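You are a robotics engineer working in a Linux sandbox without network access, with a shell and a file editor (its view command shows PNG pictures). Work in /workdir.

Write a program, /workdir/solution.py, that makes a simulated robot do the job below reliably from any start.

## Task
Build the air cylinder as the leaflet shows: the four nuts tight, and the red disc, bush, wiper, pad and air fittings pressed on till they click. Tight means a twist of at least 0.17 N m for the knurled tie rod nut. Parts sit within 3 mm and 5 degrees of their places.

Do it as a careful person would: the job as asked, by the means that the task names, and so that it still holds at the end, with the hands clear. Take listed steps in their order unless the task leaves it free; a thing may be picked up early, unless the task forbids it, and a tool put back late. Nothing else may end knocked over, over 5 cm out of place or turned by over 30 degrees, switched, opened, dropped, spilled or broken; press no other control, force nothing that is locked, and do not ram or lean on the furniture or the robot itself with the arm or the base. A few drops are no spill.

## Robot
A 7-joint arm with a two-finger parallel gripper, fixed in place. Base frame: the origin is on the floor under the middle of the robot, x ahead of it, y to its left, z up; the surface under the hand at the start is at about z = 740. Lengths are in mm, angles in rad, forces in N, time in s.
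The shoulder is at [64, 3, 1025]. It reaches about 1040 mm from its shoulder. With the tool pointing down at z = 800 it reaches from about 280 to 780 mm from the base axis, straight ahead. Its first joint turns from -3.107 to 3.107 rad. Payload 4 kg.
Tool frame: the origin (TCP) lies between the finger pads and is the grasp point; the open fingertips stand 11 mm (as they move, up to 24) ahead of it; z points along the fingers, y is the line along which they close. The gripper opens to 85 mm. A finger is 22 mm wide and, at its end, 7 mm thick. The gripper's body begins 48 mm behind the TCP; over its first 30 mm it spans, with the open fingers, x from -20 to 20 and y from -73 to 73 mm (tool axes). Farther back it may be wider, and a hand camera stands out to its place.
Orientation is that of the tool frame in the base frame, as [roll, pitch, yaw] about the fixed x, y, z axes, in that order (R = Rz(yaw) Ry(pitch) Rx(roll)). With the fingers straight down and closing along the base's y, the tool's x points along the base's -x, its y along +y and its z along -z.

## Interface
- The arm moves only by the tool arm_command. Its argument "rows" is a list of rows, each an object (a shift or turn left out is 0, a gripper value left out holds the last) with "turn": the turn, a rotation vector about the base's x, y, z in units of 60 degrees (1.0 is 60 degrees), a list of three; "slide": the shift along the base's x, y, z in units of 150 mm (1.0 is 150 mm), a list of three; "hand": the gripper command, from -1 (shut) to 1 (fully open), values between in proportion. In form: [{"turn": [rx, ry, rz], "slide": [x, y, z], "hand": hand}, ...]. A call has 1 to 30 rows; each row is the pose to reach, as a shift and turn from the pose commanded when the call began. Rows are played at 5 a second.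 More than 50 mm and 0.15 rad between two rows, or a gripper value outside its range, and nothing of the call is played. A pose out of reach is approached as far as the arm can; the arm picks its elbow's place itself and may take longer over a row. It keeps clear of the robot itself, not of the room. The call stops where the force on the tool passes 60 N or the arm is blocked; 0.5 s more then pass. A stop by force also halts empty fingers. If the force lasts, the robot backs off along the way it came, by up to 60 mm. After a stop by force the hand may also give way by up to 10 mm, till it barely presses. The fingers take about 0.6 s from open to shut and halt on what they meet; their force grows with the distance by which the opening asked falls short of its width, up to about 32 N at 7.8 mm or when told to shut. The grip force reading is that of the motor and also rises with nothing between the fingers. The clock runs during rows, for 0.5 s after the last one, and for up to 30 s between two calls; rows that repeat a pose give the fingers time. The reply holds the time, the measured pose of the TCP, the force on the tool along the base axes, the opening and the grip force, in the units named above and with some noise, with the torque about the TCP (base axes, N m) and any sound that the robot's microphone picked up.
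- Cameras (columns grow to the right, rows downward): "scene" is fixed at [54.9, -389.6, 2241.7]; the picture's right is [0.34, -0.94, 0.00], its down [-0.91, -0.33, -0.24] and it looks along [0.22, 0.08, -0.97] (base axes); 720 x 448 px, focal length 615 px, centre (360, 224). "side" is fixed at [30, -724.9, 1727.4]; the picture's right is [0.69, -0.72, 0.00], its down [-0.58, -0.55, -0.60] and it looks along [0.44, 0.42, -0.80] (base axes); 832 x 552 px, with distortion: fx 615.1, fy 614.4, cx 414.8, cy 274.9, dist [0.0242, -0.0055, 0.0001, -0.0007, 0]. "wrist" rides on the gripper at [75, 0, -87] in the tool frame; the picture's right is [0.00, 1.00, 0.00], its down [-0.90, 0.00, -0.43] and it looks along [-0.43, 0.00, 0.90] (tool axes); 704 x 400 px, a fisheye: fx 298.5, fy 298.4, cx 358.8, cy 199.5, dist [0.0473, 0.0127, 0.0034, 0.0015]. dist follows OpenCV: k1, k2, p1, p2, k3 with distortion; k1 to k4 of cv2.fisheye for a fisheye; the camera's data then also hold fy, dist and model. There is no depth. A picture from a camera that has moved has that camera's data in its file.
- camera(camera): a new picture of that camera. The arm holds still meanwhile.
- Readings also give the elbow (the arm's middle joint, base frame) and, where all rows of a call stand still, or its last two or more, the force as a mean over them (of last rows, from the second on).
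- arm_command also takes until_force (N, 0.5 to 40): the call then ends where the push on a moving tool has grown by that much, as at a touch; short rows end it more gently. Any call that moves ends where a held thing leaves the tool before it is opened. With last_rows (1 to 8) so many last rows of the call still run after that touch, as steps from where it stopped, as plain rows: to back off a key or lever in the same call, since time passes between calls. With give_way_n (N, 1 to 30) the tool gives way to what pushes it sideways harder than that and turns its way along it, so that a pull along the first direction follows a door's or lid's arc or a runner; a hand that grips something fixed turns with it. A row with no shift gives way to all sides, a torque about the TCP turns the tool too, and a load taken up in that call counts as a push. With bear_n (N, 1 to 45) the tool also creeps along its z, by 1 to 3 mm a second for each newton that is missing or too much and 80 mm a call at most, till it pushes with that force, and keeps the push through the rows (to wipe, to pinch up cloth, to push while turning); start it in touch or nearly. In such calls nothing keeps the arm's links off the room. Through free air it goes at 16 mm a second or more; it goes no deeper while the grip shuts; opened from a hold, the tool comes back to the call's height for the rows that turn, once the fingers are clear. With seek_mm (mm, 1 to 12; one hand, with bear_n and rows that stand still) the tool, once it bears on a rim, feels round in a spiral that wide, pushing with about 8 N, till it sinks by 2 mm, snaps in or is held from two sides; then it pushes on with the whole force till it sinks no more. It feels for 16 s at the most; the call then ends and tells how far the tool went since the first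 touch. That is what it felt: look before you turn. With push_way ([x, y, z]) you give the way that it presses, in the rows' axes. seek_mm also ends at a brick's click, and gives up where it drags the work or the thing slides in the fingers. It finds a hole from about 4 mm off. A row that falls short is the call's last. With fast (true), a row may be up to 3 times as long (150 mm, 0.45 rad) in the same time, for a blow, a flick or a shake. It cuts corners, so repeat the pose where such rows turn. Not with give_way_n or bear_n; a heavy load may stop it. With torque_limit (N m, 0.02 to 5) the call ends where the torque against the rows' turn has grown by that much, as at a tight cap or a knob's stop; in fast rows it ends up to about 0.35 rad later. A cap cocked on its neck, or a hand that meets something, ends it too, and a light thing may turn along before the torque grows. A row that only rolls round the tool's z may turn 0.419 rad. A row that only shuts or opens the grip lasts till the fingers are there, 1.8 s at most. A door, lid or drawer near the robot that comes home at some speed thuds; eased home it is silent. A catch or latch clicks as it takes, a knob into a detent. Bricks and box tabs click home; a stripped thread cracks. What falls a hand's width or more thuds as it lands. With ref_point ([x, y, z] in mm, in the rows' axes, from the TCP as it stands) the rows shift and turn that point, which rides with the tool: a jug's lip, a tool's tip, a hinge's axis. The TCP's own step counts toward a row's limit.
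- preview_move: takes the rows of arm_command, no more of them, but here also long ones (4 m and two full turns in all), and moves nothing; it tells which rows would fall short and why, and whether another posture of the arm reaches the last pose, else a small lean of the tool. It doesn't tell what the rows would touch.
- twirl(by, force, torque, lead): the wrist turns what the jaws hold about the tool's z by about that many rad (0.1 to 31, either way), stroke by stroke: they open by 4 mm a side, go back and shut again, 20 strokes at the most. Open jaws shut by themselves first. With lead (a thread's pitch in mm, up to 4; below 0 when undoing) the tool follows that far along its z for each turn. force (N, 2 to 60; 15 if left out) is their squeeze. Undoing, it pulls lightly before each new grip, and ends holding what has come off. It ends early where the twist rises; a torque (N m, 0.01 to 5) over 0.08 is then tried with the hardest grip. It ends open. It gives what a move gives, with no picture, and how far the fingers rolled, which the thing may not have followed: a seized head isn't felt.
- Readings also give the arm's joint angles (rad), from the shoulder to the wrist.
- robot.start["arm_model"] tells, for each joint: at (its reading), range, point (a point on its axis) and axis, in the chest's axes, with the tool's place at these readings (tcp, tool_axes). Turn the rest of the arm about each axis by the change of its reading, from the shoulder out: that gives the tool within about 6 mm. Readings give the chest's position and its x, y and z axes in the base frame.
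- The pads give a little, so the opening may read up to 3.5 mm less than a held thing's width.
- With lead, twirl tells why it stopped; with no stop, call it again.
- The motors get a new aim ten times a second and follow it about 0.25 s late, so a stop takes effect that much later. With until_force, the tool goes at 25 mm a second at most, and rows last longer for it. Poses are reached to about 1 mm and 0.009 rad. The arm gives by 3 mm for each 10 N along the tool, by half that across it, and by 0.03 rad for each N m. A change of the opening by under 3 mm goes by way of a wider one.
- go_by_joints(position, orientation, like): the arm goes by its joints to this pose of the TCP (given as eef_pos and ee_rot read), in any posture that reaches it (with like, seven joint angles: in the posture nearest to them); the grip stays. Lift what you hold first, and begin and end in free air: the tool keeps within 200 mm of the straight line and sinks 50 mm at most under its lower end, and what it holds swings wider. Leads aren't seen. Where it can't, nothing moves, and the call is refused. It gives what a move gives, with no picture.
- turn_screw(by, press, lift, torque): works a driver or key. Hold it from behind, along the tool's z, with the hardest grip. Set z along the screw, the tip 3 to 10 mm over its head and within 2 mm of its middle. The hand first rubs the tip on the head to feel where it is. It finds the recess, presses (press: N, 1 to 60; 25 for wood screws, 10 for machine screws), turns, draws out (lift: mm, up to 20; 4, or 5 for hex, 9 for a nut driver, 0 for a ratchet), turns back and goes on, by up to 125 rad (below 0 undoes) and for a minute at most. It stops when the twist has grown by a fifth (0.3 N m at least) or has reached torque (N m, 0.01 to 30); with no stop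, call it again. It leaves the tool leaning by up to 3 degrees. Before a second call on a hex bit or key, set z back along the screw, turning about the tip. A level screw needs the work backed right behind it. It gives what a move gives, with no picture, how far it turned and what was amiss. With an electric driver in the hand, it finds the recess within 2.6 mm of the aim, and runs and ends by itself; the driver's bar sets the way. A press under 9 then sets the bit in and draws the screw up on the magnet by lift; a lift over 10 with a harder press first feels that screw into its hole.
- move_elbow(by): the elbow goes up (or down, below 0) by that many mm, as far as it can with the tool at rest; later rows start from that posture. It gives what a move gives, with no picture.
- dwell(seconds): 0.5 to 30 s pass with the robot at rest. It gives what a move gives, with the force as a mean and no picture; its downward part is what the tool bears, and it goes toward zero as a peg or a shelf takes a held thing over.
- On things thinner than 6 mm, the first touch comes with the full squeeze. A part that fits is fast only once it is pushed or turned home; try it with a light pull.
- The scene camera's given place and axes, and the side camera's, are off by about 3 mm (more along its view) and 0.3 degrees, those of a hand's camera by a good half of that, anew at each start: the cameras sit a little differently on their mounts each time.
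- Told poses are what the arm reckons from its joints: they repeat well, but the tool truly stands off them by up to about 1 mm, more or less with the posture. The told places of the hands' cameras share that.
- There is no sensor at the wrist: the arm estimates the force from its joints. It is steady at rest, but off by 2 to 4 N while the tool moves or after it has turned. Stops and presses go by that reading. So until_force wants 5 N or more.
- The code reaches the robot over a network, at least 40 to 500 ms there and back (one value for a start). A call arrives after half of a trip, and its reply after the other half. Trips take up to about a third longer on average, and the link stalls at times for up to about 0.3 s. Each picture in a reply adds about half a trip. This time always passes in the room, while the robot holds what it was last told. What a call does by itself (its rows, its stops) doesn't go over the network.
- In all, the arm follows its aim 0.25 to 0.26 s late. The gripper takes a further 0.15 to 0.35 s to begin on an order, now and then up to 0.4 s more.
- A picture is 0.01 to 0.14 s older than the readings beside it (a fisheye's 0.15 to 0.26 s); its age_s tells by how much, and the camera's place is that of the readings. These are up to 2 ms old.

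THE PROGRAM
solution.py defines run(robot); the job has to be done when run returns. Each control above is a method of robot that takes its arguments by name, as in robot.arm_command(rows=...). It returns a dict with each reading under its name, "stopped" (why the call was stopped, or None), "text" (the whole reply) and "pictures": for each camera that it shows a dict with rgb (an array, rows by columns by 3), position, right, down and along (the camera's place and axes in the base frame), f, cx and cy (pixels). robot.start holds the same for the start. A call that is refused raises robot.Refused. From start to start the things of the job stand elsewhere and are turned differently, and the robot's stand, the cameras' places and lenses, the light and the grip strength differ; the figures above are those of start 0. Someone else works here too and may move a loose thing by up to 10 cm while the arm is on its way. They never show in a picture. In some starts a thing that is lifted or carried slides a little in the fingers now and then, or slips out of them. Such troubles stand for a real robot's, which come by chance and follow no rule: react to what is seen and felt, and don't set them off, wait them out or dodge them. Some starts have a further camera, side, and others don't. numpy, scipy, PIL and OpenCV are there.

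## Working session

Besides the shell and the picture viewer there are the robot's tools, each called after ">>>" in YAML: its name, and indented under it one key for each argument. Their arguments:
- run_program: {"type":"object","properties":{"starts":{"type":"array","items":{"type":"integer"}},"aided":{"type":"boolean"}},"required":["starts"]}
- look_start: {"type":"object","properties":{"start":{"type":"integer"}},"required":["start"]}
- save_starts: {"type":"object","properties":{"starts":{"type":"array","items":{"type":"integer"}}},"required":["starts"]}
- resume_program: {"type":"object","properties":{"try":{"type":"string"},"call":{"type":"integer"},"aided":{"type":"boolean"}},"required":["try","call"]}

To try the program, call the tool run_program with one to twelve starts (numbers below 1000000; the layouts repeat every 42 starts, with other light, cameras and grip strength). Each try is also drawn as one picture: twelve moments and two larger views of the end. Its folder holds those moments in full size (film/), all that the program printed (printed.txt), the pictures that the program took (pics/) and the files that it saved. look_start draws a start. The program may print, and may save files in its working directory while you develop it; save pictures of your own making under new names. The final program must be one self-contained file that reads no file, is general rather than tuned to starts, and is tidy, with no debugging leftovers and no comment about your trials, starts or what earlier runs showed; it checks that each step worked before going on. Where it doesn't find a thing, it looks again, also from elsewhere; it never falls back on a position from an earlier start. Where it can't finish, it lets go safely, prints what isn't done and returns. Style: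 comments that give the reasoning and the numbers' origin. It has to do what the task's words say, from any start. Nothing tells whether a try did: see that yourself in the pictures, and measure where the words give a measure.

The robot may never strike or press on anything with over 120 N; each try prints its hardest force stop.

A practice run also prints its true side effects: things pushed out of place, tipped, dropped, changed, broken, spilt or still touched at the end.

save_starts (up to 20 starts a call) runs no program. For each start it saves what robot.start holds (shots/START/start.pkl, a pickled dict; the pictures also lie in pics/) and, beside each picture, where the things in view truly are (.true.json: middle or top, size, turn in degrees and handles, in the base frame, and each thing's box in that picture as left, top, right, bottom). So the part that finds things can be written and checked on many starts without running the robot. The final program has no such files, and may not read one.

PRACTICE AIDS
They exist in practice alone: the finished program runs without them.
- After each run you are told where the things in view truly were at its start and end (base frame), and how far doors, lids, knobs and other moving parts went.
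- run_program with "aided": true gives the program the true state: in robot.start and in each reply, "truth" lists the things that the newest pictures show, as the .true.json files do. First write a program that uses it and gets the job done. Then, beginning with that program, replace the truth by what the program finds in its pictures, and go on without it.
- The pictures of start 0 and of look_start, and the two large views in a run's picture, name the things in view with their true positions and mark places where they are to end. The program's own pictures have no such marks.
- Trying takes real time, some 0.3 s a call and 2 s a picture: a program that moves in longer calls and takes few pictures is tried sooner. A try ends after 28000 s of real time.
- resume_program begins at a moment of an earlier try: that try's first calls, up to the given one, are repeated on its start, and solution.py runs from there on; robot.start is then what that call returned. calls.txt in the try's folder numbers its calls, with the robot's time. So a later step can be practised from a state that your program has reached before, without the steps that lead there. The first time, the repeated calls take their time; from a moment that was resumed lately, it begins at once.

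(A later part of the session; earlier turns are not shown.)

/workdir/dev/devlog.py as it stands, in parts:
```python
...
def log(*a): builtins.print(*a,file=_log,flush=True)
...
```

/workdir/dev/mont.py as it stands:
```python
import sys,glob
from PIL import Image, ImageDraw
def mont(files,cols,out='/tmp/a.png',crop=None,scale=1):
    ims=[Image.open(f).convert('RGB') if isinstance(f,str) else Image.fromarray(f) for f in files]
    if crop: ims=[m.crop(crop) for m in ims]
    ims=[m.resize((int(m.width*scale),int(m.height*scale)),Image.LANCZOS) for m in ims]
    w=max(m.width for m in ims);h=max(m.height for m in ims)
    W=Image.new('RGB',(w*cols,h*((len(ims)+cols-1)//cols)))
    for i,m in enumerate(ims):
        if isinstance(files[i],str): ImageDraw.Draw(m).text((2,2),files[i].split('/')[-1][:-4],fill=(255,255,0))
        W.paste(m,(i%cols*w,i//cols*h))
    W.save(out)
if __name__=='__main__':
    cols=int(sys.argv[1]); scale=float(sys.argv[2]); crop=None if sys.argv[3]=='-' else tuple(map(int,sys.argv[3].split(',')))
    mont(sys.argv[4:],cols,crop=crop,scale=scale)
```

```bash
cd /workdir/dev; cat src/80_builder.py devlog.py mk lg x1.py off.py
```

```text
# ---------------------------------------------------------------------------------------------
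# Building the cylinder
# ---------------------------------------------------------------------------------------------

class Step:
    """One part's way into the cylinder. Heights are those of its foot over the bench: hover is
    clear of all that it must pass, at entry the fit gets close, at release it is let go, and at
    seat it is home. Parts that go deep down the rod are let go where the palm nearly meets the
    rod's end, and slide the rest."""

    def __init__(self, shape, hover, entry, release, seat, spot=(0, 0), pitches=(-0.1, 0.1),
                 swerve=0):
        self.shape, self.spot, self.pitches, self.swerve = shape, spot, pitches, swerve
        self.hover, self.entry, self.release, self.seat = hover, entry, release, seat

    def misfit(self, held, margin=0.0):
        """0 if the part can be fitted as it is held, else the more, the worse the grip."""
        pitch = pitch_of(held)
        if self.shape is HEAD and held.axes[0, 1] < -0.5:
            return 0.1  # the camera would end toward the robot, where the last joint stops
        if self.shape is ROD and held.into(UP * 17)[2] < ROD.tips - 3:
            return 1.0  # held so low, the hand would meet the tie rods
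        return max(0, self.pitches[0] + margin - pitch, pitch + margin - self.pitches[1])


# The leaflet's order. The rod's end is at 164, its shoulder at 149, the tie rods' ends at 131.
INSIDE = [Step(SEAL, 140, 42, 32, 32), Step(ROD, 128, 42, 27, 27, pitches=(-1.2, 1.2)),
          Step(BLUE, 174, 100, 96, 48), Step(BROWN, 174, 100, 96, 56), Step(RED, 174, 149, 96, 62),
          Step(YELLOW, 174, 149, 95, 70), Step(BARREL, 174, 70, 45, 36), Step(HEAD, 174, 123, 94, 94)]
NUTS = [Step(NUT, 140, 131, 125, 118, spot) for spot in TIE_RODS]
# The base's port lies under the head's edge, so that fitting comes in aslant, from outside.
OUTSIDE = [Step(BUSH, 174, 149, 115, 114), Step(WIPER, 174, 149, 138, 138),
           Step(PAD, 174, 164, 151, 151), Step(FITTING, 130, 118, 109, 109, (0, -PORT), (-0.6, 0.6)),
           Step(FITTING, 70, 32, 23, 23, (0, PORT), (0.28, 0.65), 25)]


class Builder(Handler):

    def __init__(self, robot):
        super().__init__(robot)
        self.to_do = [f"fit the {step.shape.name}" for step in INSIDE + NUTS + OUTSIDE]
        self.to_do += ["tighten a tie rod nut"] * 4
        self.head = None

    def build(self):
        self.get_bearings()
        for step in INSIDE + NUTS:
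            self.install(step)
        for step in NUTS:
            self.insist("tighten a tie rod nut", self.tighten, step)
        for step in OUTSIDE:
            self.install(step)

    def insist(self, job, action, step):
        """Tries an action until it works, putting right what each setback leaves."""
        for _ in range(8):
            try:
                action(step)
                self.to_do.remove(job)
                return
            except Setback as setback:
                log('SETBACK', job, setback)  # DEV
                reason = str(setback)
                self.recover()
        raise Defeat(reason)

    def recover(self):
        self.set_opening(self.opening_asked)
        if self.shape and self.opening < self.shape.width - 6:
            self.shape, self.held, self.lost_at = None, None, self.tool.pos

    def install(self, step):
        log('STEP', step.shape.name, step.spot)  # DEV
        self.placed = False
        self.insist(f"fit the {step.shape.name}", self.fit, step)

    def fit(self, step):
        if not self.placed:
            self.fetch(step)
            self.insert(step)
            self.placed = True
            self.bench.built_in(step.shape, self.place(step, step.seat))
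        if step.shape is NUT:
            self.run_down(step)
        if step.shape in (RED, BUSH, WIPER, PAD, FITTING):
            self.press_home(step)
        self.inspect(step)

    def fetch(self, step):
        """Gets the part into the fingers as the step needs it. One that is far off or lies on its
        side is first moved to a handier place."""
        for _ in range(5):
            if not self.shape:
                self.pick(step)
            if not step.misfit(self.held):
                return
            self.put_down()
        raise Setback(f"no fitting grip was found on the {step.shape.name}")

    def place(self, step, height):
        """The part's pose on its way in. The head's lug points away from the base's."""
        frame = self.head if self.head and step.seat > 100 and step.shape is not NUT else self.bench.fixture
        return frame * Pose([*step.spot, height], rot(-UP * np.pi / 2))

    def choose_yaw(self, step):
        """The hand's yaw for putting a part in: square to the fixture, between the tie rods."""
        if not step.shape.round:
            return 0

        def cost(yaw):
            tool = self.carrying(step, step.release, yaw)
            reach = self.posture(self.carrying(step, step.hover, yaw)) is not None
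            turn = abs(self.coordinates(tool)[3] - self.coordinates(self.aim)[3])
            return (self.hand_cost(tool, [step.shape.width + PLAY], self.bench.solids(), (0, 30))
                    + 0.1 * turn if reach else np.inf)
        yaws = heading(self.bench.fixture.axes[:, 0]) + np.pi / 2 * np.arange(-1, 3)
        yaw = min(yaws, key=cost)
        if cost(yaw) == np.inf:
            self.put_down()
            raise Setback(f"the {step.shape.name} can't be put in as it is held")
        return yaw

    def carrying(self, step, height, yaw):
        """The tool's pose that has the held part upright at this height over its place."""
        place = self.place(step, height)
        tool = place * self.held.inverse()
        return tool.turned(UP * (yaw - yaw_and_lean(tool.axes)[0]) * step.shape.round, place.pos)

    def foot(self):
        return self.tool.out(self.held.pos)[2] - self.bench.z

    def insert(self, step):
        yaw = self.choose_yaw(step)
        aside = self.bench.fixture.axes[:, 1] * step.swerve
        self.travel(self.carrying(step, step.hover, yaw).shifted(aside))
        self.way_out = self.aim
        self.check_hold()
        if step.misfit(self.held):
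            raise Setback(f"the {step.shape.name} has turned in the fingers")
        self.sounds = ""
        self.move(self.carrying(step, step.hover - 3, yaw).shifted(aside))
        above = self.carrying(step, step.entry + 3, yaw)
        if not self.touch(above):
            self.settle(above)
        goal = self.carrying(step, step.release - 4 * (step.release < step.seat + 8), yaw)
        for attempt in range(3):
            self.touch(goal)
            log('  foot %.1f' % self.foot(), self.place(step, 0).into(self.tool.out(self.held.pos))[:2])  # DEV
            if self.foot() < step.release + 2.5:
                return
            if attempt < 2:
                self.play([self.aim] * 3, bear_n=7, seek_mm=3, push_way=[0, 0, -1])
        self.move(self.carrying(step, max(self.foot(), step.entry) + 5, yaw), 10)
        self.move(self.way_out, 20)
        raise Setback(f"the {step.shape.name} does not go in")

    def withdraw(self):
        if self.shape:
            self.let_go()
        if self.way_out:
            self.move(self.way_out, 30)
            self.way_out = None

    def on_nut(self, step, foot, yaw):
        return Pose(self.place(step, foot + NUT.tips + tip_ahead(NUT.width)).pos, hand_axes(yaw))

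    def run_down(self, step):
        """Spins a nut down until it just meets the head. Tightened alone, it would tilt the head.
        The strokes use nearly all of the last joint's range; the thread's pitch is 1.25 mm."""
        pos, yaw = self.aim.pos, self.coordinates(self.aim)[3]
        first, last = self.bearing(pos) + vec(2.85, -2.85)
        sink = 1.25 / (2 * np.pi)
        left = (step.release - step.seat) / sink
        while left > 0.3:
            self.set_opening(NUT.width - 10)
            turn = np.clip(yaw - last, 0, left)
            self.spin([Pose(pos - UP * sink * a, hand_axes(yaw - a))
                       for a in np.linspace(0, turn, int(turn / 0.42) + 2)[1:]])
            pos, yaw, left = pos - UP * sink * turn, yaw - turn, left - turn
            self.set_opening(NUT.width + 7)
            self.shape = self.held = None
            if left > 0.3:
                back = min(first - yaw, left)
                self.spin([Pose(pos, hand_axes(yaw + a))
                           for a in np.linspace(0, back, int(back / 0.42) + 2)[1:]])
                yaw += back
        self.way_out = self.aim.backed(25)

    def spin(self, poses):
        if not self.play(poses + poses[-1:], fast=True):
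            raise Setback(f"the wrist did not get round ({self.stopped})")

    def tighten(self, step):
        """Turns a nut until the wrist feels 0.25 N m, half as much again as is asked for."""
        self.tidy_elbow()
        pose = self.on_nut(step, step.seat + 0.5, self.bearing(self.bench.fixture.pos))
        self.travel(pose.backed(25), NUT.width + 8)
        if self.touch(pose):
            raise Setback("the fingers did not get round a nut")
        for _ in range(3):
            self.twirl(by=7, force=20, torque=0.25, lead=1.25)
            tight = "rose to the torque" in self.stopped
            if tight:
                break
        self.move(self.aim.backed(30), 15, NUT.width + 8)
        if not tight:
            raise Setback("a nut does not get tight")

    def fingertips(self, step):
        """The pose and the opening with which the fingertips rest on a part that is home."""
        top, opening = vec(*step.spot, step.seat + step.shape.height), 0
        axes, corner = hand_axes(-np.pi / 2), (0, 0)
        if step.shape is RED:  # deep down beside the rod: leant, so that the palm passes its end
            axes, corner, top = hand_axes(0, [-0.64, 0, 0]), (0, -7), top + [0, 21.5, 0]
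        elif step.shape in (BUSH, WIPER):  # astride the rod
            opening = 19
        elif step.swerve:
            axes, corner, top = hand_axes(np.pi / 2, [0, 0.4, 0]), (11, 0), top + [0, 3, 0]
        return self.bench.fixture * Pose(top - axes @ [*corner, tip_ahead(opening)], axes), opening

    def press_home(self, step):
        """Presses harder and harder until the click is heard. Fingers that grip slide at about
        14 N, so beyond 10 N they press from above."""
        if self.shape and "snap" not in self.sounds and step.release < step.seat + 8:
            self.touch(self.aim.shifted(-UP * 6), 10)
        self.withdraw()
        if "snap" not in self.sounds:
            pose, opening = self.fingertips(step)
            self.travel(pose.backed(50), opening)
            self.way_out = self.aim
            self.touch(pose.shifted(UP * 4))
            for force in (10, 16, 24, 34):
                self.touch(pose.shifted(-UP * (4 + 0.4 * force)), force)
                log('  pressed', force, (self.tool.pos - pose.pos))  # DEV
                if "snap" in self.sounds:
                    break
            self.move(pose.shifted(UP * 4))
            self.withdraw()
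        if "snap" not in self.sounds:
            raise Setback(f"the {step.shape.name} does not click")

    def seen_on_cylinder(self, step, views):
        """The part's pose relative to its seat, or None if it isn't on the cylinder."""
        shape, seat = step.shape, self.place(step, step.seat)
        top = step.seat + shape.height
        posts = [(spot, 4.5, 131) for spot in TIE_RODS] + [((0, 0), 8.5, 164)] * (step.seat > 32)
        for view in views:
            for spot, radius, end in posts:
                if end > top:
                    view.hide(self.bench.fixture.out(np.r_[circle(radius, top, spot)[0],
                                                           circle(radius, end, spot)[0]]))
        guess = best_guess(shape, [seat], np.outer(np.arange(step.hover - step.seat), UP), views, True)
        if shape in (BLUE, BROWN):
            tilted = [seat.turned(level(a + np.pi / 2) * tilt, seat.pos).shifted(level(a) * out)
                      for a in np.arange(12) * np.pi / 6 for tilt, out in ((0.3, 1.5), (0.35, 4), (0, 5))]
            guess = best_guess(shape, [guess] + tilted, np.outer(range(0, 13, 2), UP), views, True)
            pose = refine(shape, guess, views, (3, 3, 3), 0.1)
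        else:
            pose = refine(shape, guess, views, (0.5, 0.5, 5), 0.02)
        score = likeness(shape, pose, views, cluttered=True)[0]
        log('  seen', shape.name, len(views), seat.into(pose.pos), 'tilt %.1f' % np.degrees(angle_between(pose.axis, UP)), 's %.2f' % score)  # DEV
        return pose.shifted(-seat.pos) if score > 0.25 else None

    def inspect(self, step):
        """Looks whether the part is home, in doubt from two sides, and coaxes it if it isn't."""
        self.withdraw()
        for attempt in range(8):
            views = [self.look()]
            off = self.seen_on_cylinder(step, views)
            if off is None or not is_home(off):
                yaw = self.coordinates(self.aim)[3]
                yaw -= np.pi / 2 * np.sign(yaw - self.bearing(self.aim.pos))
                self.travel(Pose(self.place(step, 215).pos, hand_axes(yaw)), 70)
                off = self.seen_on_cylinder(step, views + [self.look()])
            if off is None or is_home(off) or step.shape not in (BLUE, BROWN):
                return
            self.coax_ring(step, off, attempt % 2 == 1)

    def leaning_tips(self, side, radius, height, edge):
        """The pose for reaching down beside the rod from the fixture's +y or -y side: the shut
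        fingers lean so that the palm passes the rod's end. It puts the tips' lowest edge (-1) or
        their innermost (1) at that radius and height."""
        axes = hand_axes(0, [-0.64 * side, 0, 0])
        point = axes @ [0, 7 * side * edge, tip_ahead(0)]
        return self.bench.fixture * Pose(vec(0, side * radius, height) - point, axes)

    def coax_ring(self, step, off, press):
        """A ring that falls onto the piston's hub may hang there askew. The rod is turned so that
        the side that juts out faces a gap between the tie rods, and that side is pushed in;
        or else the high side opposite is pressed down."""
        shape, fixture = step.shape, self.bench.fixture
        way = fixture.axes.T @ (off.out(UP * shape.height / 2) + 6 * off.axis)
        side = np.sign(way[1])
        turn = wrap(side * np.pi / 2 - heading(way))
        if abs(turn) > 0.25:
            grip = fixture * Pose(UP * 158, hand_axes(-turn))
            self.travel(grip.backed(45), ROD.width + PLAY)
            self.touch(grip)
            self.set_opening(ROD.width - 5)
            self.move(grip.turned(UP * turn, grip.pos))
            self.set_opening(ROD.width + PLAY)
            self.move(self.aim.backed(45))
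        if press:
            end = self.leaning_tips(-side, 20, step.seat + shape.height - 2, -1)
            start = end.shifted(UP * 24)
        else:
            rim = off.out(UP * shape.height / 2)[2] - shape.radius * norm(off.axis[:2])
            end = self.leaning_tips(side, shape.radius - 1.5, step.seat + max(rim, 3), 1)
            start = end.shifted(fixture.axes[:, 1] * side * 12)
        self.travel(start.backed(50), 0)
        self.move(start.backed(10), 20)
        self.touch(start)
        self.touch(end)
        self.follow(self.line(start) + self.line(start.backed(50), start=start))
        self.travel(fixture * Pose(UP * 205, hand_axes(0)), 70)


def is_home(off):
    return norm(off.pos[:2]) < 2 and off.pos[2] < 3 and angle_between(off.axis, UP) < 0.18


def run(robot):
    builder = Builder(robot)
    try:
        builder.build()
    except (Setback, Defeat) as trouble:
        print(f"Stopped: {trouble}. Not done: {', '.join(builder.to_do)}.")


# dev-only logging
import builtins, pickle, time as _time
np.set_printoptions(precision=2,suppress=True,linewidth=200)
_log=open('log.txt','w')
def log(*a): builtins.print(*a,file=_log,flush=True)
_STD=('time_s','eef_pos','ee_rot','contact_force','torque','opening','grip_force','joint angles','elbow','chest','joints allow','mean force')
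_call=Arm.call; NCALL=[0]; CUR=[None]
def _logged(self,control,**k):
    r=_call(self,control,**k); NCALL[0]+=1
    if control!='camera':
        y,l=yaw_and_lean(self.tool.axes)
        log('  #%d'%NCALL[0],control if control!='arm_command' else len(k['rows']),' '.join('%s=%s'%(a[:5],b) for a,b in k.items() if a not in('rows','like','position','orientation','push_way')),r['eef_pos'],'y%.2f l%.2f %.2f'%(y,l[0],l[1]),'F',r['contact_force'],'o',r['opening'],r['grip_force'],'el %d'%((self.elbow-self.shoulder)@level(self.bearing(self.wrist(self.tool))+np.pi/2)),'t',r['time_s'],r['stopped'] or '',[l for l in r['text'].split('\n') if not l.startswith(_STD) and l!=r['stopped']] or '')
    else:
        from PIL import Image
        log('  #%d pic'%NCALL[0])
        p=dict(r['pictures'][k['camera']]); p['pose']=(self.tool.pos,self.tool.axes,self.opening); p['truth']=r.get('truth'); p['mount']=self.mount.copy()
        p['held']=self.shape and (self.shape.name,self.held.pos,self.held.axes); p['fixture']=self.bench and (self.bench.fixture.pos,self.bench.fixture.axes); p['step']=CUR[0] and (INSIDE+NUTS+OUTSIDE).index(CUR[0])
        Image.fromarray(p.pop('rgb')).save('p%04d.png'%NCALL[0],compress_level=1); pickle.dump(p,open('p%04d.pkl'%NCALL[0],'wb'))
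        ts=[t for t in r.get('truth') or [] if CUR[0] and CUR[0].shape.name in t['name']]
        if ts:
            t=min(ts,key=lambda t:norm((t['centre']-self.tool.pos)[:2]))
            log('    TRUTH',t['centre'],'fix',self.bench.fixture.into(np.array(t['centre']))[:2].round(1),'foot',t['foot_top_z'][0]-740,'tilt',t['tilt'],'yaw',t['yaw'])
    return r
Arm.call=_logged
def _state(b):
    P=lambda p:p and (p.pos,p.axes)
    S=lambda s:(P(s.pose),s.half)
    return dict(mount=b.mount,head=P(b.head),fixture=P(b.bench.fixture),leaflet=P(b.bench.leaflet),mat=b.bench.mat,low=[S(s) for s in b.bench.low],tall=[S(s) for s in b.bench.tall],left={s.name:n for s,n in b.bench.left.items()},items=[(i.shape.name,P(i.pose)) for i in b.bench.items],opening=b.opening_asked,to_do=list(b.to_do))
def _restore(b,d):
    P=lambda p:p and Pose(*p)
    S=lambda s:Solid(P(s[0]),s[1][:-1],-s[1][-1],s[1][-1]); N={s.name:s for s in PARTS}
    b.mount,b.head,b.opening_asked,b.to_do=d['mount'],P(d['head']),d['opening'],d['to_do']; e=b.bench=Bench.__new__(Bench)
    e.fixture,e.leaflet,e.mat=P(d['fixture']),P(d['leaflet']),d['mat']; e.z=e.fixture.pos[2]; e.low=[S(s) for s in d['low']]; e.tall=[S(s) for s in d['tall']]
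    e.left={N[k]:n for k,n in d['left'].items()}; e.items=[Item(N[k],P(p),[]) for k,p in d['items']]
_insist=Builder.insist; _T0=_time.time()
def _ins(self,job,action,step):
    CUR[0]=step; n=21-len(self.to_do); pickle.dump(_state(self),open('state%02d.pkl'%n,'wb')); log('JOB',n,job,'after call',NCALL[0],'real %.0f'%(_time.time()-_T0))
    return _insist(self,job,action,step)
Builder.insist=_ins
#!/bin/bash
cd /workdir/dev; cat src/*.py devlog.py "$@" > ../solution.py; python -m py_compile ../solution.py
#!/bin/bash
# lg [run] : compact log (A=1 shows plain moves too)
d=$(ls -d /workdir/runs/$1*/ | tail -1)
grep -v " pic$" $d/log.txt | ( [ -n "$A" ] && cat || grep -vE "^  #[0-9]+ [0-9]+ (fast=True)? \[.* t [0-9.]+ +$" | sed -e 's/ F \[[^]]*\]//' ) | sed -e 's/the force on the tool changed by as much as was asked[^[]*/FORCE /' -e 's/; the commanded pose is now the measured one//' -e 's/  */ /g' | cut -c1-${W:-200}
def run(robot):
    B=Builder(robot); k=2 if robot.start['time_s']<230 else 3
    _restore(B,pickle.load(open('/workdir/runs/021_start4/state%02d.pkl'%(k+1),'rb'))); B.way_out=None; CUR[0]=INSIDE[k]
    B.inspect(INSIDE[k])
import glob,pickle,json,sys,os,time
sys.path.insert(0,"/workdir/dev")
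from PIL import Image
for _f in sorted(glob.glob('/workdir/dev/src/*.py')): exec(compile(open(_f).read(),_f,'exec'))
np.set_printoptions(precision=2,suppress=True,linewidth=200)
from mont import mont
log=print
def lv(f,mount=np.zeros(12)):
    p=pickle.load(open(f[:-4]+'.pkl','rb')); p['rgb']=np.array(Image.open(f[:-4]+'.png').convert('RGB')); v=View(p,Pose(*p['pose'][:2]),p['pose'][2],mount); v.truth=p.get('truth'); v.file=f; return v
NAMES={'barrel seal':SEAL,'piston rod':ROD,'piston seal':BLUE,'sensor ring':BROWN,'cushion ring':YELLOW,'cylinder barrel':BARREL,'cylinder head':HEAD,'retaining disc':RED,'knurled tie rod nut':NUT,'rod bush':BUSH,'rod wiper ring':WIPER,'pressure pad':PAD,'air fitting':FITTING}
def draw(view,items,centre=None,half=60,scale=4):
    c=np.round(view.project(items[0][1].out(UP*items[0][0].height/2) if centre is None else centre)).astype(int)
    M=np.array([[scale,0,scale*(half-c[0])],[0,scale,scale*(half-c[1])]],float)
    im=cv2.warpAffine(view.rgb.astype(np.uint8),M,(int(2*half*scale),)*2,flags=cv2.INTER_CUBIC)
    for s,p in items:
        for q in view.project(p.out(s.outline(p.into(view.pos))[0])):
            cv2.circle(im,tuple(int(round(k)) for k in M@[*q,1]),1,(255,0,255),-1)
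    return im

SURVEYS=[0,2,3,4,5,7,10,11,13,14,23,31]
def survey(d):
    if isinstance(d,int): d='019_start%d'%d
    V=[lv(f) for f in sorted(glob.glob('/workdir/runs/%s/p0*.png'%d))[:13]]
    m=np.r_[np.zeros(6),np.mean([v.offset for v in V],0)]
    T={}
    for v in V:
        v.remount(m)
        for t in v.truth or []: T[(t['name'],tuple(t['centre']))]=t
    return V,list(T.values())
def pv(run,n):
    f=glob.glob('/workdir/runs/%s*/p%04d.png'%(run,n))[0]; p=pickle.load(open(f[:-4]+'.pkl','rb')); v=lv(f,p['mount'])
    v.fix=p['fixture'] and Pose(*p['fixture']); v.step=None if p['step'] is None else (INSIDE+NUTS+OUTSIDE)[p['step']]; v.held=p['held'] and Pose(*p['held'][1:]); return v
def pics(run): return [int(f[-8:-4]) for f in sorted(glob.glob('/workdir/runs/%s*/p0*.png'%run))]
```

```bash
cd /workdir/dev; grep -E "JOB|SETBACK|hold|seen|foot [0-9.]+ \[|pressed|heard|twirl|seek_" ../runs/024_start22/log.txt | sed -e 's/ F \[[^]]*\]//' -e 's/the force on the tool changed by as much as was asked[^[]*/FORCE /' -e 's/; the commanded pose is now the measured one//' -e 's/  */ /g' | cut -c1-260
```

```text
JOB 0 fit the barrel seal after call 43 real 113
 hold barrel seal [-0.29 -0. 19.77] | [-0.49 0.4 19.17] -0.004 s=0.82 | [-0.25 0.36 18.79] -0.001 s=0.83
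 foot 32.7 [0.22 0.24]
 seen barrel seal 1 [ 0.01 -0.03 0.18] tilt 0.5 s 0.61
JOB 1 fit the piston rod after call 60 real 152
 hold piston rod [ 0.02 -0. 121.23] | [ 0.47 0.43 121.13] 0.006 s=0.69 | [ 1.43 0.35 122.72] 0.018 s=0.72
 foot 27.1 [0.6 0.47]
 seen piston rod 1 [0.18 0.26 1.79] tilt 0.2 s 0.82
JOB 2 fit the piston seal after call 75 real 181
 hold piston seal [-0.5 -0. 22.22] | [-0.64 0.26 22.22] -0.002 s=0.85 | [-0.6 0.25 22.16] -0.002 s=0.85
 foot 96.1 [-0.3 0.01]
 seen piston seal 1 [-0.3 0.13 -0.94] tilt 6.6 s 0.87
JOB 3 fit the sensor ring after call 93 real 214
 hold sensor ring [-0.32 0. 22.58] | [-0.93 -0.1 22.61] -0.000 s=0.58 | [-1.04 -0.11 23.06] 0.085 s=0.69
 foot 96.1 [ 0.27 -0.27]
 seen sensor ring 1 [-1.52 0.04 9.73] tilt 13.3 s 0.45
 seen sensor ring 2 [ 0.33 -0.42 0.51] tilt 14.2 s 0.48
 seen sensor ring 1 [-0.37 -0.61 -1.39] tilt 2.6 s 0.53
JOB 4 fit the retaining disc after call 124 real 280
 hold retaining disc [ 0.1 0. 21.34] | [-0.55 0.18 21.11] 0.000 s=0.55 | [-1.27 0.29 23.83] 0.014 s=0.75
 foot 144.9 [0.19 0.9 ]
 #138 3 bear_=7 seek_=3 [510.4, -50.0, 856.5] y1.57 l0.03 -0.01 o 48.8 21.6 el -2 t 294.5 ['the tool went since the first touch: [-0.6, -1.6, -51.5]']
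 foot 95.9 [ 0.14 -0.33]
 pressed 10 [-0.04 -0.24 -1.83]
 #145 2 until=16 [510.0, -18.5, 831.7] y0.00 l-0.64 -0.00 o 0.0 17.8 el 106 t 310.8 stopped in row 2: FORCE ['heard: snap']
 pressed 16 [-0.14 0.76 -1.63]
 seen retaining disc 1 [-0.06 -0.15 -1.97] tilt 0.3 s 0.60
JOB 5 fit the cushion ring after call 148 real 350
 hold cushion ring [-0.16 -0. 24.04] | [-0.25 -0.15 23.97] 0.001 s=0.62 | [-5.89 -0.07 31.26] -0.347 s=0.70
SETBACK fit the cushion ring the cushion ring has turned in the fingers
 hold cushion ring [-5.89 -0.07 31.26] | [-5.93 -0.14 31.22] -0.347 s=0.68 | [-2.76 -0.08 26.67] -0.073 s=0.71
 hold cushion ring [ 0.35 0. 24.03] | [ 0.1 0.14 24.01] 0.003 s=0.61 | [-5.77 0.13 31.56] -0.355 s=0.71
SETBACK fit the cushion ring the cushion ring has turned in the fingers
 hold cushion ring [-5.77 0.13 31.56] | [-5.39 0.11 31.64] -0.355 s=0.69 | [-7.35 0.32 31.56] -0.868 s=0.74
 hold cushion ring [-0.18 -0. 23.83] | [-0.14 0.17 23.78] -0.000 s=0.66 | [-2.14 0.15 26.35] -0.080 s=0.69
 foot 94.6 [-0.15 -0.15]
 seen cushion ring 1 [-0.27 -0.01 3.73] tilt 0.1 s 0.83
 seen cushion ring 2 [-0.32 0.18 -0.65] tilt 0.3 s 0.83
JOB 6 fit the cylinder barrel after call 199 real 459
 hold cylinder barrel [-0.09 -0. 73.63] | [ 0.08 0.21 74.15] 0.004 s=0.54 | [-0.43 0.15 74.5 ] -0.000 s=0.53
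 foot 44.9 [-0.07 -0.03]
 seen cylinder barrel 1 [ 0.2 -0.01 1.9 ] tilt 0.2 s 0.81
JOB 7 fit the cylinder head after call 217 real 494
 hold cylinder head [-0.26 0. 48.85] | [-0.4 0.25 48.64] -0.002 s=0.88 | [-0.41 0.26 48.65] -0.002 s=0.88
 foot 93.9 [-0.16 0.57]
 seen cylinder head 1 [-0.52 0.66 -0.04] tilt 0.1 s 0.85
JOB 8 fit the tie rod nut after call 233 real 531
 hold tie rod nut [-0.49 -0. 38.23] | [-0.77 0.27 38.25] -0.002 s=0.91 | [-4.06 -0.57 39.46] -0.160 s=0.95
 foot 125.4 [ 0.58 -0.43]
 seen tie rod nut 1 [-0.45 -0.02 -0.33] tilt 0.7 s 0.88
JOB 9 fit the tie rod nut after call 274 real 683
 hold tie rod nut [-0.03 -0. 38.83] | [ 0.18 -0.06 38.83] 0.005 s=0.93 | [-2.45 -0.28 34.97] -0.327 s=0.95
 foot 124.5 [ 0.13 -0.54]
 seen tie rod nut 1 [-0.28 0.06 -0.32] tilt 0.7 s 0.74
JOB 10 fit the tie rod nut after call 321 real 832
 hold tie rod nut [-0.17 0. 38.63] | [ 0.1 -0.01 38.65] 0.002 s=0.81 | [-1.23 -0.1 41.36] 0.058 s=0.85
 foot 125.7 [ 0.35 -0.23]
 seen tie rod nut 1 [-0.02 0.06 -0.37] tilt 0.8 s 0.93
JOB 11 fit the tie rod nut after call 364 real 988
 hold tie rod nut [ 0.23 -0. 38.73] | [ 0.25 0.29 38.75] 0.006 s=0.92 | [-1.23 0.33 41.58] 0.055 s=0.95
 foot 125.5 [ 0.3 -0.08]
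 seen tie rod nut 1 [-0.48 -0.05 -0.1 ] tilt 0.6 s 0.67
JOB 12 tighten a tie rod nut after call 407 real 1124
 #412 twirl by=7 force=20 torqu=0.25 lead=1.25 [538.2, -21.1, 896.2] y-2.96 l0.01 -0.00 o 36.8 0.1 el 110 t 1039.1 ['fingers rolled: 6.999', 'strokes: 6']
 #413 twirl by=7 force=20 torqu=0.25 lead=1.25 [540.3, -19.2, 897.7] y-1.97 l0.00 -0.01 o 36.8 0.0 el 87 t 1102.8 ['fingers rolled: 6.021', 'strokes: 7']
 #414 twirl by=7 force=20 torqu=0.25 lead=1.25 [540.4, -19.2, 899.7] y1.17 l0.01 0.01 o 35.5 0.0 el -6 t 1161.3 ['fingers rolled: 6.999', 'strokes: 7']
SETBACK tighten a tie rod nut a nut does not get tight
 #419 twirl by=7 force=20 torqu=0.25 lead=1.25 [539.8, -19.4, 897.8] y-0.82 l0.00 0.01 o 37.1 0.1 el 45 t 1224.5 ['fingers rolled: 6.999', 'strokes: 7']
 #420 twirl by=7 force=20 torqu=0.25 lead=1.25 [540.1, -20.1, 899.1] y-1.56 l0.00 0.01 o 36.8 0.1 el 64 t 1271.0 ['fingers rolled: 6.999', 'strokes: 5']
 #421 twirl by=7 force=20 torqu=0.25 lead=1.25 [540.1, -19.2, 899.9] y-1.63 l0.01 0.02 o 35.5 0.1 el 63 t 1301.6 the twist at the wrist rose to the torque asked for ['fingers rolled: 3.124', 'strokes: 4', 'stopped: the twist at the wrist rose to the torque ask
JOB 13 tighten a tie rod nut after call 422 real 1635
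 #425 twirl by=7 force=20 torqu=0.25 lead=1.25 [480.7, -80.1, 897.4] y-0.82 l-0.00 0.01 o 36.8 0.1 el 36 t 1348.8 ['fingers rolled: 6.999', 'strokes: 4']
 #426 twirl by=7 force=20 torqu=0.25 lead=1.25 [480.4, -79.1, 898.1] y-2.03 l-0.00 -0.01 o 36.0 0.1 el 96 t 1396.2 the twist at the wrist rose to the torque asked for ['fingers rolled: 4.189', 'strokes: 7', 'stopped: the twist at the wrist rose to the torque a
JOB 14 tighten a tie rod nut after call 427 real 1771
 #430 twirl by=7 force=20 torqu=0.25 lead=1.25 [540.2, -79.3, 896.0] y1.02 l-0.01 -0.01 o 36.8 0.0 el -28 t 1467.9 the twist at the wrist rose to the torque asked for ['fingers rolled: 4.677', 'strokes: 8', 'stopped: the twist at the wrist rose to the torque a
JOB 15 tighten a tie rod nut after call 431 real 1868
 #434 twirl by=7 force=20 torqu=0.25 lead=1.25 [480.4, -20.1, 896.8] y1.01 l0.01 -0.00 o 36.8 0.0 el -35 t 1540.3 ['fingers rolled: 6.213', 'strokes: 8']
 #435 twirl by=7 force=20 torqu=0.25 lead=1.25 [479.5, -20.1, 897.1] y-2.84 l-0.01 0.00 o 36.0 0.0 el 116 t 1567.7 ['fingers rolled: 6.999', 'strokes: 3']
 #436 twirl by=7 force=20 torqu=0.25 lead=1.25 [479.9, -20.3, 897.7] y-1.66 l0.00 0.01 o 36.8 0.2 el 78 t 1597.4 the twist at the wrist rose to the torque asked for ['fingers rolled: 2.81', 'strokes: 3', 'stopped: the twist at the wrist rose to the torque aske
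JOB 16 fit the rod bush after call 437 real 2056
 hold rod bush [-0.01 0. 40.93] | [-0.56 -0.09 40.89] -0.003 s=0.73 | [-1.56 0.01 41.97] -0.029 s=0.80
 foot 126.4 [-1.08 -0.37]
 #451 3 bear_=7 seek_=3 [509.6, -48.5, 894.0] y-1.57 l0.00 -0.02 o 27.2 21.5 el 79 t 1627.0 stopped in row 3: it sank and bears again, or is held from two sides ['the tool went since the first touch: [-0.1, 0.4, -14.0]', 'heard: snap']
 foot 112.1 [-1.59 -0.56]
 seen rod bush 1 [ 0.16 -0.52 10.02] tilt 0.5 s 0.58
 seen rod bush 2 [-0.67 -0.9 7.03] tilt 0.8 s 0.68
JOB 17 fit the rod wiper ring after call 457 real 2112
 hold rod wiper ring [-0.16 0. 25.13] | [-0.55 -0.29 25.14] 0.002 s=0.77 | [-2.09 -0.31 27.48] -0.084 s=0.86
 foot 143.7 [-1.01 -0.26]
 #470 3 bear_=7 seek_=3 [506.7, -49.2, 907.3] y-0.00 l0.00 -0.11 o 27.2 21.6 el 16 t 1672.3 stopped in row 3: it sank and bears again, or is held from two sides ['the tool went since the first touch: [-3.1, 0.0, -3.4]', 'heard: pop']
 foot 139.8 [-0.01 -1.53]
 #477 3 until=10 [511.0, -49.9, 910.1] y-1.57 l-0.00 -0.00 o 19.2 0.0 el 67 t 1687.8 stopped in row 3: FORCE ['heard: snap']
 pressed 10 [ 0.82 -0.4 0.07]
 seen rod wiper ring 1 [-0.07 -0.63 1.25] tilt 0.1 s 0.64
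JOB 18 fit the pressure pad after call 480 real 2198
 hold pressure pad [ 0.27 0. 34.94] | [-0.32 0.19 35.09] -0.001 s=0.85 | [-2.06 0.1 37.21] -0.016 s=0.82
 foot 161.9 [-0.18 0.08]
 #493 3 bear_=7 seek_=3 [510.0, -49.8, 926.1] y-1.57 l-0.00 -0.00 o 39.7 21.8 el 58 t 1716.2 stopped in row 3: it sank and bears again, or is held from two sides ['the tool went since the first touch: [-0.3, -0.3, -0.8]', 'heard: snap']
 foot 151.1 [ 0.12 -0.53]
 seen pressure pad 1 [ 0.22 -0.46 -0.49] tilt 0.8 s 0.80
JOB 19 fit the air fitting after call 497 real 2238
 hold air fitting [ 0.05 -0. 41.33] | [-0.11 0.09 41.38] 0.002 s=0.90 | [-1.41 0.22 43.73] 0.011 s=0.93
 foot 117.4 [-0.49 0.17]
 #510 3 bear_=7 seek_=3 [509.3, -106.2, 890.2] y-1.57 l0.00 -0.01 o 13.6 21.4 el 68 t 1748.2 stopped in row 3: it sank and bears again, or is held from two sides ['the tool went since the first touch: [-1.1, 1.0, -8.4]', 'heard: snap']
 foot 108.9 [-1.02 -1. ]
 seen air fitting 1 [-0. -0.61 1. ] tilt 1.0 s 0.81
JOB 20 fit the air fitting after call 514 real 2291
 hold air fitting [14.74 0. 41.4 ] | [14.53 0.27 41.49] 0.367 s=0.79 | [13.07 0.62 44.32] 0.389 s=0.86
 foot 29.7 [-0.03 0.25]
 #528 3 bear_=7 seek_=3 [510.3, 9.0, 804.9] y1.57 l0.02 0.39 o 13.6 21.4 el -13 t 1797.7 stopped in row 3: it sank and bears again, or is held from two sides ['the tool went since the first touch: [-0.6, -4.2, -10.6]', 'heard: snap']
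 #529 1 until=6 [510.3, 10.4, 805.1] y1.57 l0.02 0.39 o 13.6 21.8 el -13 t 1798.9 ['heard: pop']
 foot 19.3 [3.05 0.04]
 seen air fitting 1 [-0.27 -0.12 0.03] tilt 1.0 s 0.69
```

```bash
cd /workdir; ls runs/024_start22 | grep -v "^p0" ; ls runs | tail; df -h /workdir | tail -1
```

```text
calls.txt
film
film.png
log.txt
pics
printed.txt
solution.py
state00.pkl
state01.pkl
state02.pkl
state03.pkl
state04.pkl
state05.pkl
state06.pkl
state07.pkl
state08.pkl
state09.pkl
state10.pkl
state11.pkl
state12.pkl
state13.pkl
state14.pkl
state15.pkl
state16.pkl
state17.pkl
state18.pkl
state19.pkl
state20.pkl
019_start5
019_start7
020_start22
021_start4
022_start4
023_start4
024_start11
024_start14
024_start22
024_start23
/dev/vda        252G  2.4G   79G   3% /
```

View /workdir/runs/024_start22/film.png

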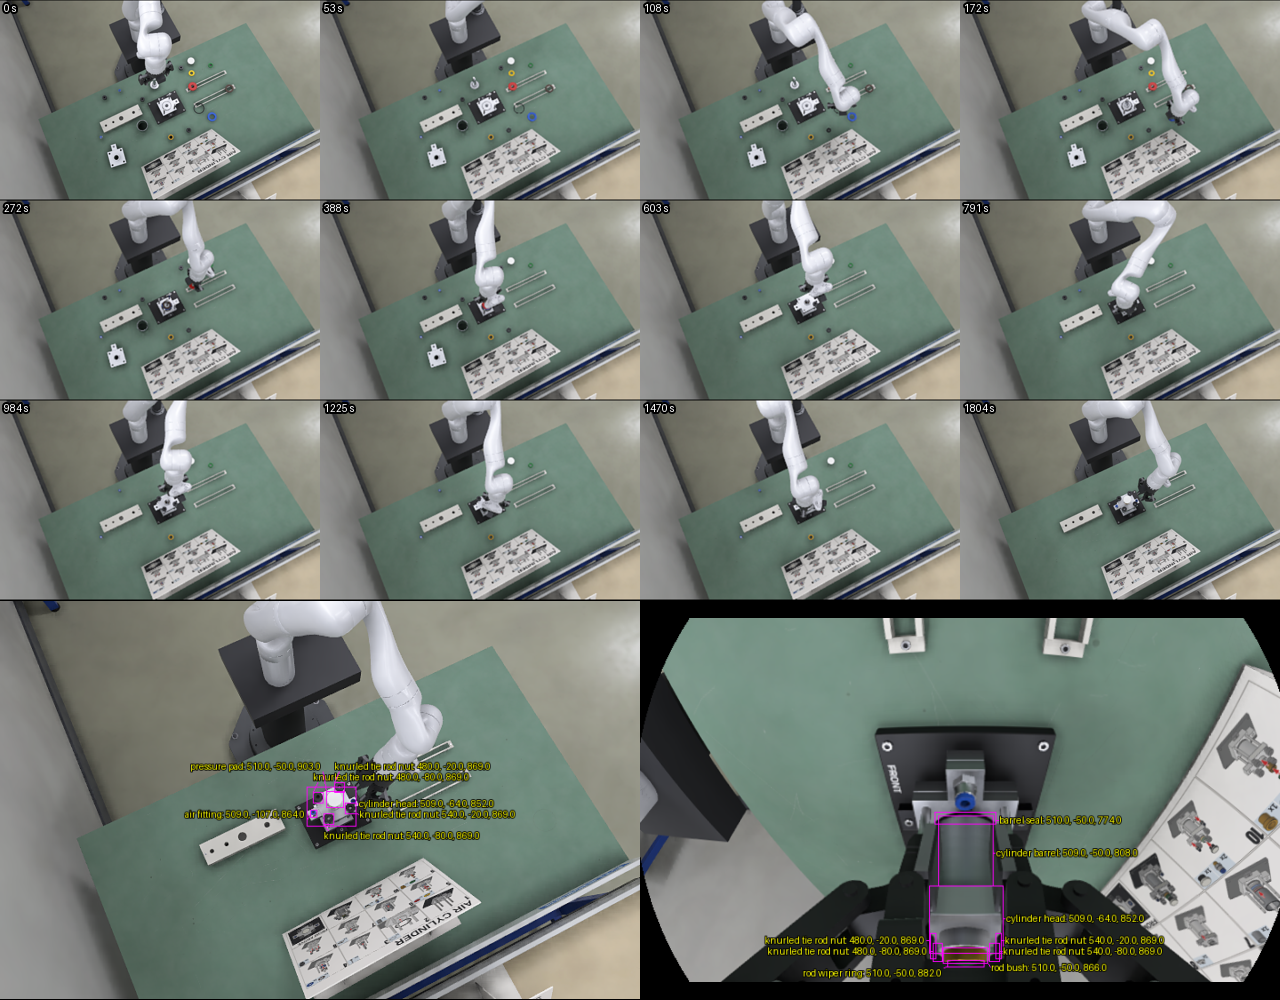

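```bash
cd /workdir/dev; cat > lk <<'EOF'
#!/bin/bash
# lk run : key lines
d=$(ls -d /workdir/runs/$1*/ | tail -1)
grep -E "JOB|SETBACK|  hold|  seen|  foot |pressed|heard|twirl|seek_|NOTE" $d/log.txt | sed -e 's/ F \[[^]]*\]//' -e 's/the force on the tool changed by as much as was asked[^[]*/FORCE /' -e 's/; the commanded pose is now the measured one//' -e 's/stopped in row [0-9]*: //' -e 's/it sank and bears again, or is held from two sides/SANK/' -e 's/the tool went since the first touch/went/' -e "s/, 'stopped: [^']*'//" -e 's/the twist at the wrist rose to the torque asked for/TIGHT/' -e 's/  */ /g' | cut -c1-${W:-200}
EOF
chmod +x lk; ./lk 024_start11 | sed -n '/JOB 8/,$p'; cat ../runs/024_start22/printed.txt | tail -20
```

```text
JOB 8 fit the tie rod nut after call 223 real 512
 hold tie rod nut [ 0.14 -0. 38.28] | [-0.08 0.33 38.27] 0.000 s=0.92 | [-0.85 0.1 28.03] -0.475 s=0.86
 foot 125.1 [ 0.01 -0.04]
 seen tie rod nut 1 [-0.35 0.13 0.59] tilt 0.4 s 0.81
JOB 9 fit the tie rod nut after call 264 real 650
 hold tie rod nut [ 0.44 0. 38.38] | [ 0.49 0.19 38.4 ] 0.003 s=0.89 | [-0.75 0.07 29.11] -0.469 s=0.88
 foot 125.6 [ 0.12 -0.2 ]
 seen tie rod nut 1 [-0.44 0.01 0.6 ] tilt 0.3 s 0.74
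JOB 10 fit the tie rod nut after call 308 real 785
 hold tie rod nut [-5.41 -0. 39.52] | [-4.91 0.22 39.58] -0.157 s=0.88 | [-6.63 -0.31 31.06] -0.568 s=0.96
 hold tie rod nut [-0.29 0. 38.18] | [-0.06 0.19 38.2 ] -0.002 s=0.78 | [-0.49 0.38 38.93] 0.010 s=0.81
 foot 125.7 [0.44 0.07]
 seen tie rod nut 1 [-0.24 0.19 0.69] tilt 1.0 s 0.92
JOB 11 fit the tie rod nut after call 365 real 949
 hold tie rod nut [-0.03 -0. 38.16] | [-0.02 -0.14 38.17] -0.003 s=0.83 | [-1.13 -0.16 40.37] 0.037 s=0.79
 foot 125.4 [-0.01 0.11]
 seen tie rod nut 1 [-0.33 0.03 0.94] tilt 0.1 s 0.62
JOB 12 tighten a tie rod nut after call 408 real 1084
 #413 twirl by=7 force=20 torqu=0.25 lead=1.25 [366.9, -396.3, 896.8] y-1.16 l0.00 -0.00 o 37.2 0.0 el 46 t 968.5 TIGHT ['fingers rolled: 5.114', 'strokes: 8']
JOB 13 tighten a tie rod nut after call 414 real 1215
 #417 twirl by=7 force=20 torqu=0.25 lead=1.25 [282.5, -395.4, 897.4] y1.46 l0.00 0.00 o 37.2 0.1 el 196 t 1010.6 ['fingers rolled: 6.999', 'strokes: 5']
 #418 twirl by=7 force=20 torqu=0.25 lead=1.25 [282.1, -396.9, 899.0] y-1.86 l-0.00 0.01 o 36.8 0.0 el 67 t 1072.5 ['fingers rolled: 6.405', 'strokes: 6']
 #419 twirl by=7 force=20 torqu=0.25 lead=1.25 [281.6, -395.5, 904.5] y-2.38 l-0.01 0.01 o 0.0 17.0 el 92 t 1126.5 the grip shut on nothing ['fingers rolled: 6.336', 'strokes: 5']
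SETBACK tighten a tie rod nut a nut does not get tight
 #424 twirl by=7 force=20 torqu=0.25 lead=1.25 [282.5, -396.1, 897.3] y-1.69 l-0.01 0.01 o 36.4 0.1 el 65 t 1170.0 ['fingers rolled: 6.999', 'strokes: 4']
 #425 twirl by=7 force=20 torqu=0.25 lead=1.25 [282.7, -396.2, 897.7] y-2.59 l-0.01 0.01 o 36.8 0.1 el 101 t 1184.7 TIGHT ['fingers rolled: 0.785', 'strokes: 2']
JOB 14 tighten a tie rod nut after call 426 real 1512
 #429 twirl by=7 force=20 torqu=0.25 lead=1.25 [324.0, -440.0, 896.4] y-2.17 l0.00 0.00 o 37.2 0.1 el 82 t 1240.3 ['fingers rolled: 6.999', 'strokes: 6']
 #430 twirl by=7 force=20 torqu=0.25 lead=1.25 [324.3, -438.6, 898.4] y-1.93 l0.01 0.00 o 36.8 0.0 el 68 t 1300.6 TIGHT ['fingers rolled: 5.376', 'strokes: 7']
JOB 15 tighten a tie rod nut after call 431 real 1692
 #434 twirl by=7 force=20 torqu=0.25 lead=1.25 [324.5, -353.3, 897.2] y-1.82 l0.01 -0.00 o 37.2 0.1 el 63 t 1337.2 TIGHT ['fingers rolled: 3.979', 'strokes: 4']
JOB 16 fit the rod bush after call 435 real 1746
 hold rod bush [ 0.25 -0. 40.99] | [ 1.42 0.39 41.03] 0.001 s=0.39 | [-0.74 0.21 46.05] -0.015 s=0.78
 foot 126.6 [ 0.18 -0.56]
 #453 3 bear_=7 seek_=3 [324.8, -395.4, 898.0] y-0.79 l-0.01 -0.01 o 27.2 20.5 el 30 t 1366.7 SANK ['went: [0.2, -0.4, -13.5]', 'heard: snap']
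 foot 113.0 [ 0.21 -0.48]
 seen rod bush 1 [-0.42 -0.07 6.24] tilt 0.5 s 0.71
 seen rod bush 2 [-0.86 -0.17 6.24] tilt 0.9 s 0.70
JOB 17 fit the rod wiper ring after call 459 real 1795
SETBACK fit the rod wiper ring the arm did not get through (the held thing left the tool)
 hold rod wiper ring [ 0.08 0. 24.77] | [-0.06 0.1 24.8 ] 0.002 s=0.41 | [-2.42 0.14 28.16] -0.089 s=0.61
 #493 4 until=6 [323.6, -397.2, 902.1] y0.78 l0.00 -0.08 o 27.2 20.5 el -41 t 1430.7 ['heard: snap']
 foot 134.9 [1.5 0.22]
 #494 2 [323.8, -395.7, 901.3] y0.78 l-0.00 -0.09 o 38.4 0.1 el -42 t 1432.2 ['heard: pop']
 seen rod wiper ring 1 [0.03 0.64 0.42] tilt 0.4 s 0.78
JOB 18 fit the pressure pad after call 496 real 1854
 hold pressure pad [ 0.05 -0. 34.89] | [-0.3 0.27 35.1 ] 0.003 s=0.83 | [-1.24 0.19 36.39] -0.008 s=0.83
 #508 5 until=6 [325.1, -395.9, 924.7] y0.79 l-0.00 0.01 o 39.6 21.2 el -37 t 1453.0 ['heard: snap']
 foot 150.7 [-0.05 0.65]
 seen pressure pad 1 [-0.04 0.46 -1.15] tilt 0.2 s 0.80
JOB 19 fit the air fitting after call 511 real 1880
 hold air fitting [-17.26 0. 40.67] | [-17.78 0.12 40.66] -0.471 s=0.78 | [-26.02 -0.33 40.93] -0.704 s=0.98
SETBACK fit the air fitting the air fitting has turned in the fingers
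 hold air fitting [-26.02 -0.33 40.93] | [-26.43 -0.38 40.93] -0.704 s=0.99 | [-25.26 -0.11 38.88] -0.704 s=0.96
 hold air fitting [ 0.18 -0. 41.38] | [ 0.25 0.2 41.41] 0.002 s=0.84 | [-1.7 0.01 44.54] 0.012 s=0.86
 foot 117.5 [-0.15 0.22]
 #542 3 bear_=7 seek_=3 [284.1, -436.1, 889.1] y-2.36 l0.00 0.00 o 14.0 21.0 el 29 t 1518.6 SANK ['went: [0.0, 1.0, -8.4]', 'heard: snap']
 foot 108.8 [-0.86 -0.49]
 seen air fitting 1 [ 0. -0.71 1.21] tilt 0.7 s 0.83
JOB 20 fit the air fitting after call 546 real 1965
 hold air fitting [14.43 -0. 40.93] | [14.23 0.25 41.08] 0.363 s=0.83 | [12.53 0.29 44. ] 0.370 s=0.87
 #560 4 until=6 [365.6, -355.0, 805.6] y0.79 l-0.00 0.37 o 14.0 20.8 el -70 t 1548.9 FORCE ['heard: snap']
 foot 23.2 [1.29 0.39]
 seen air fitting 1 [-0.03 0.28 0.5 ] tilt 0.5 s 0.68
```

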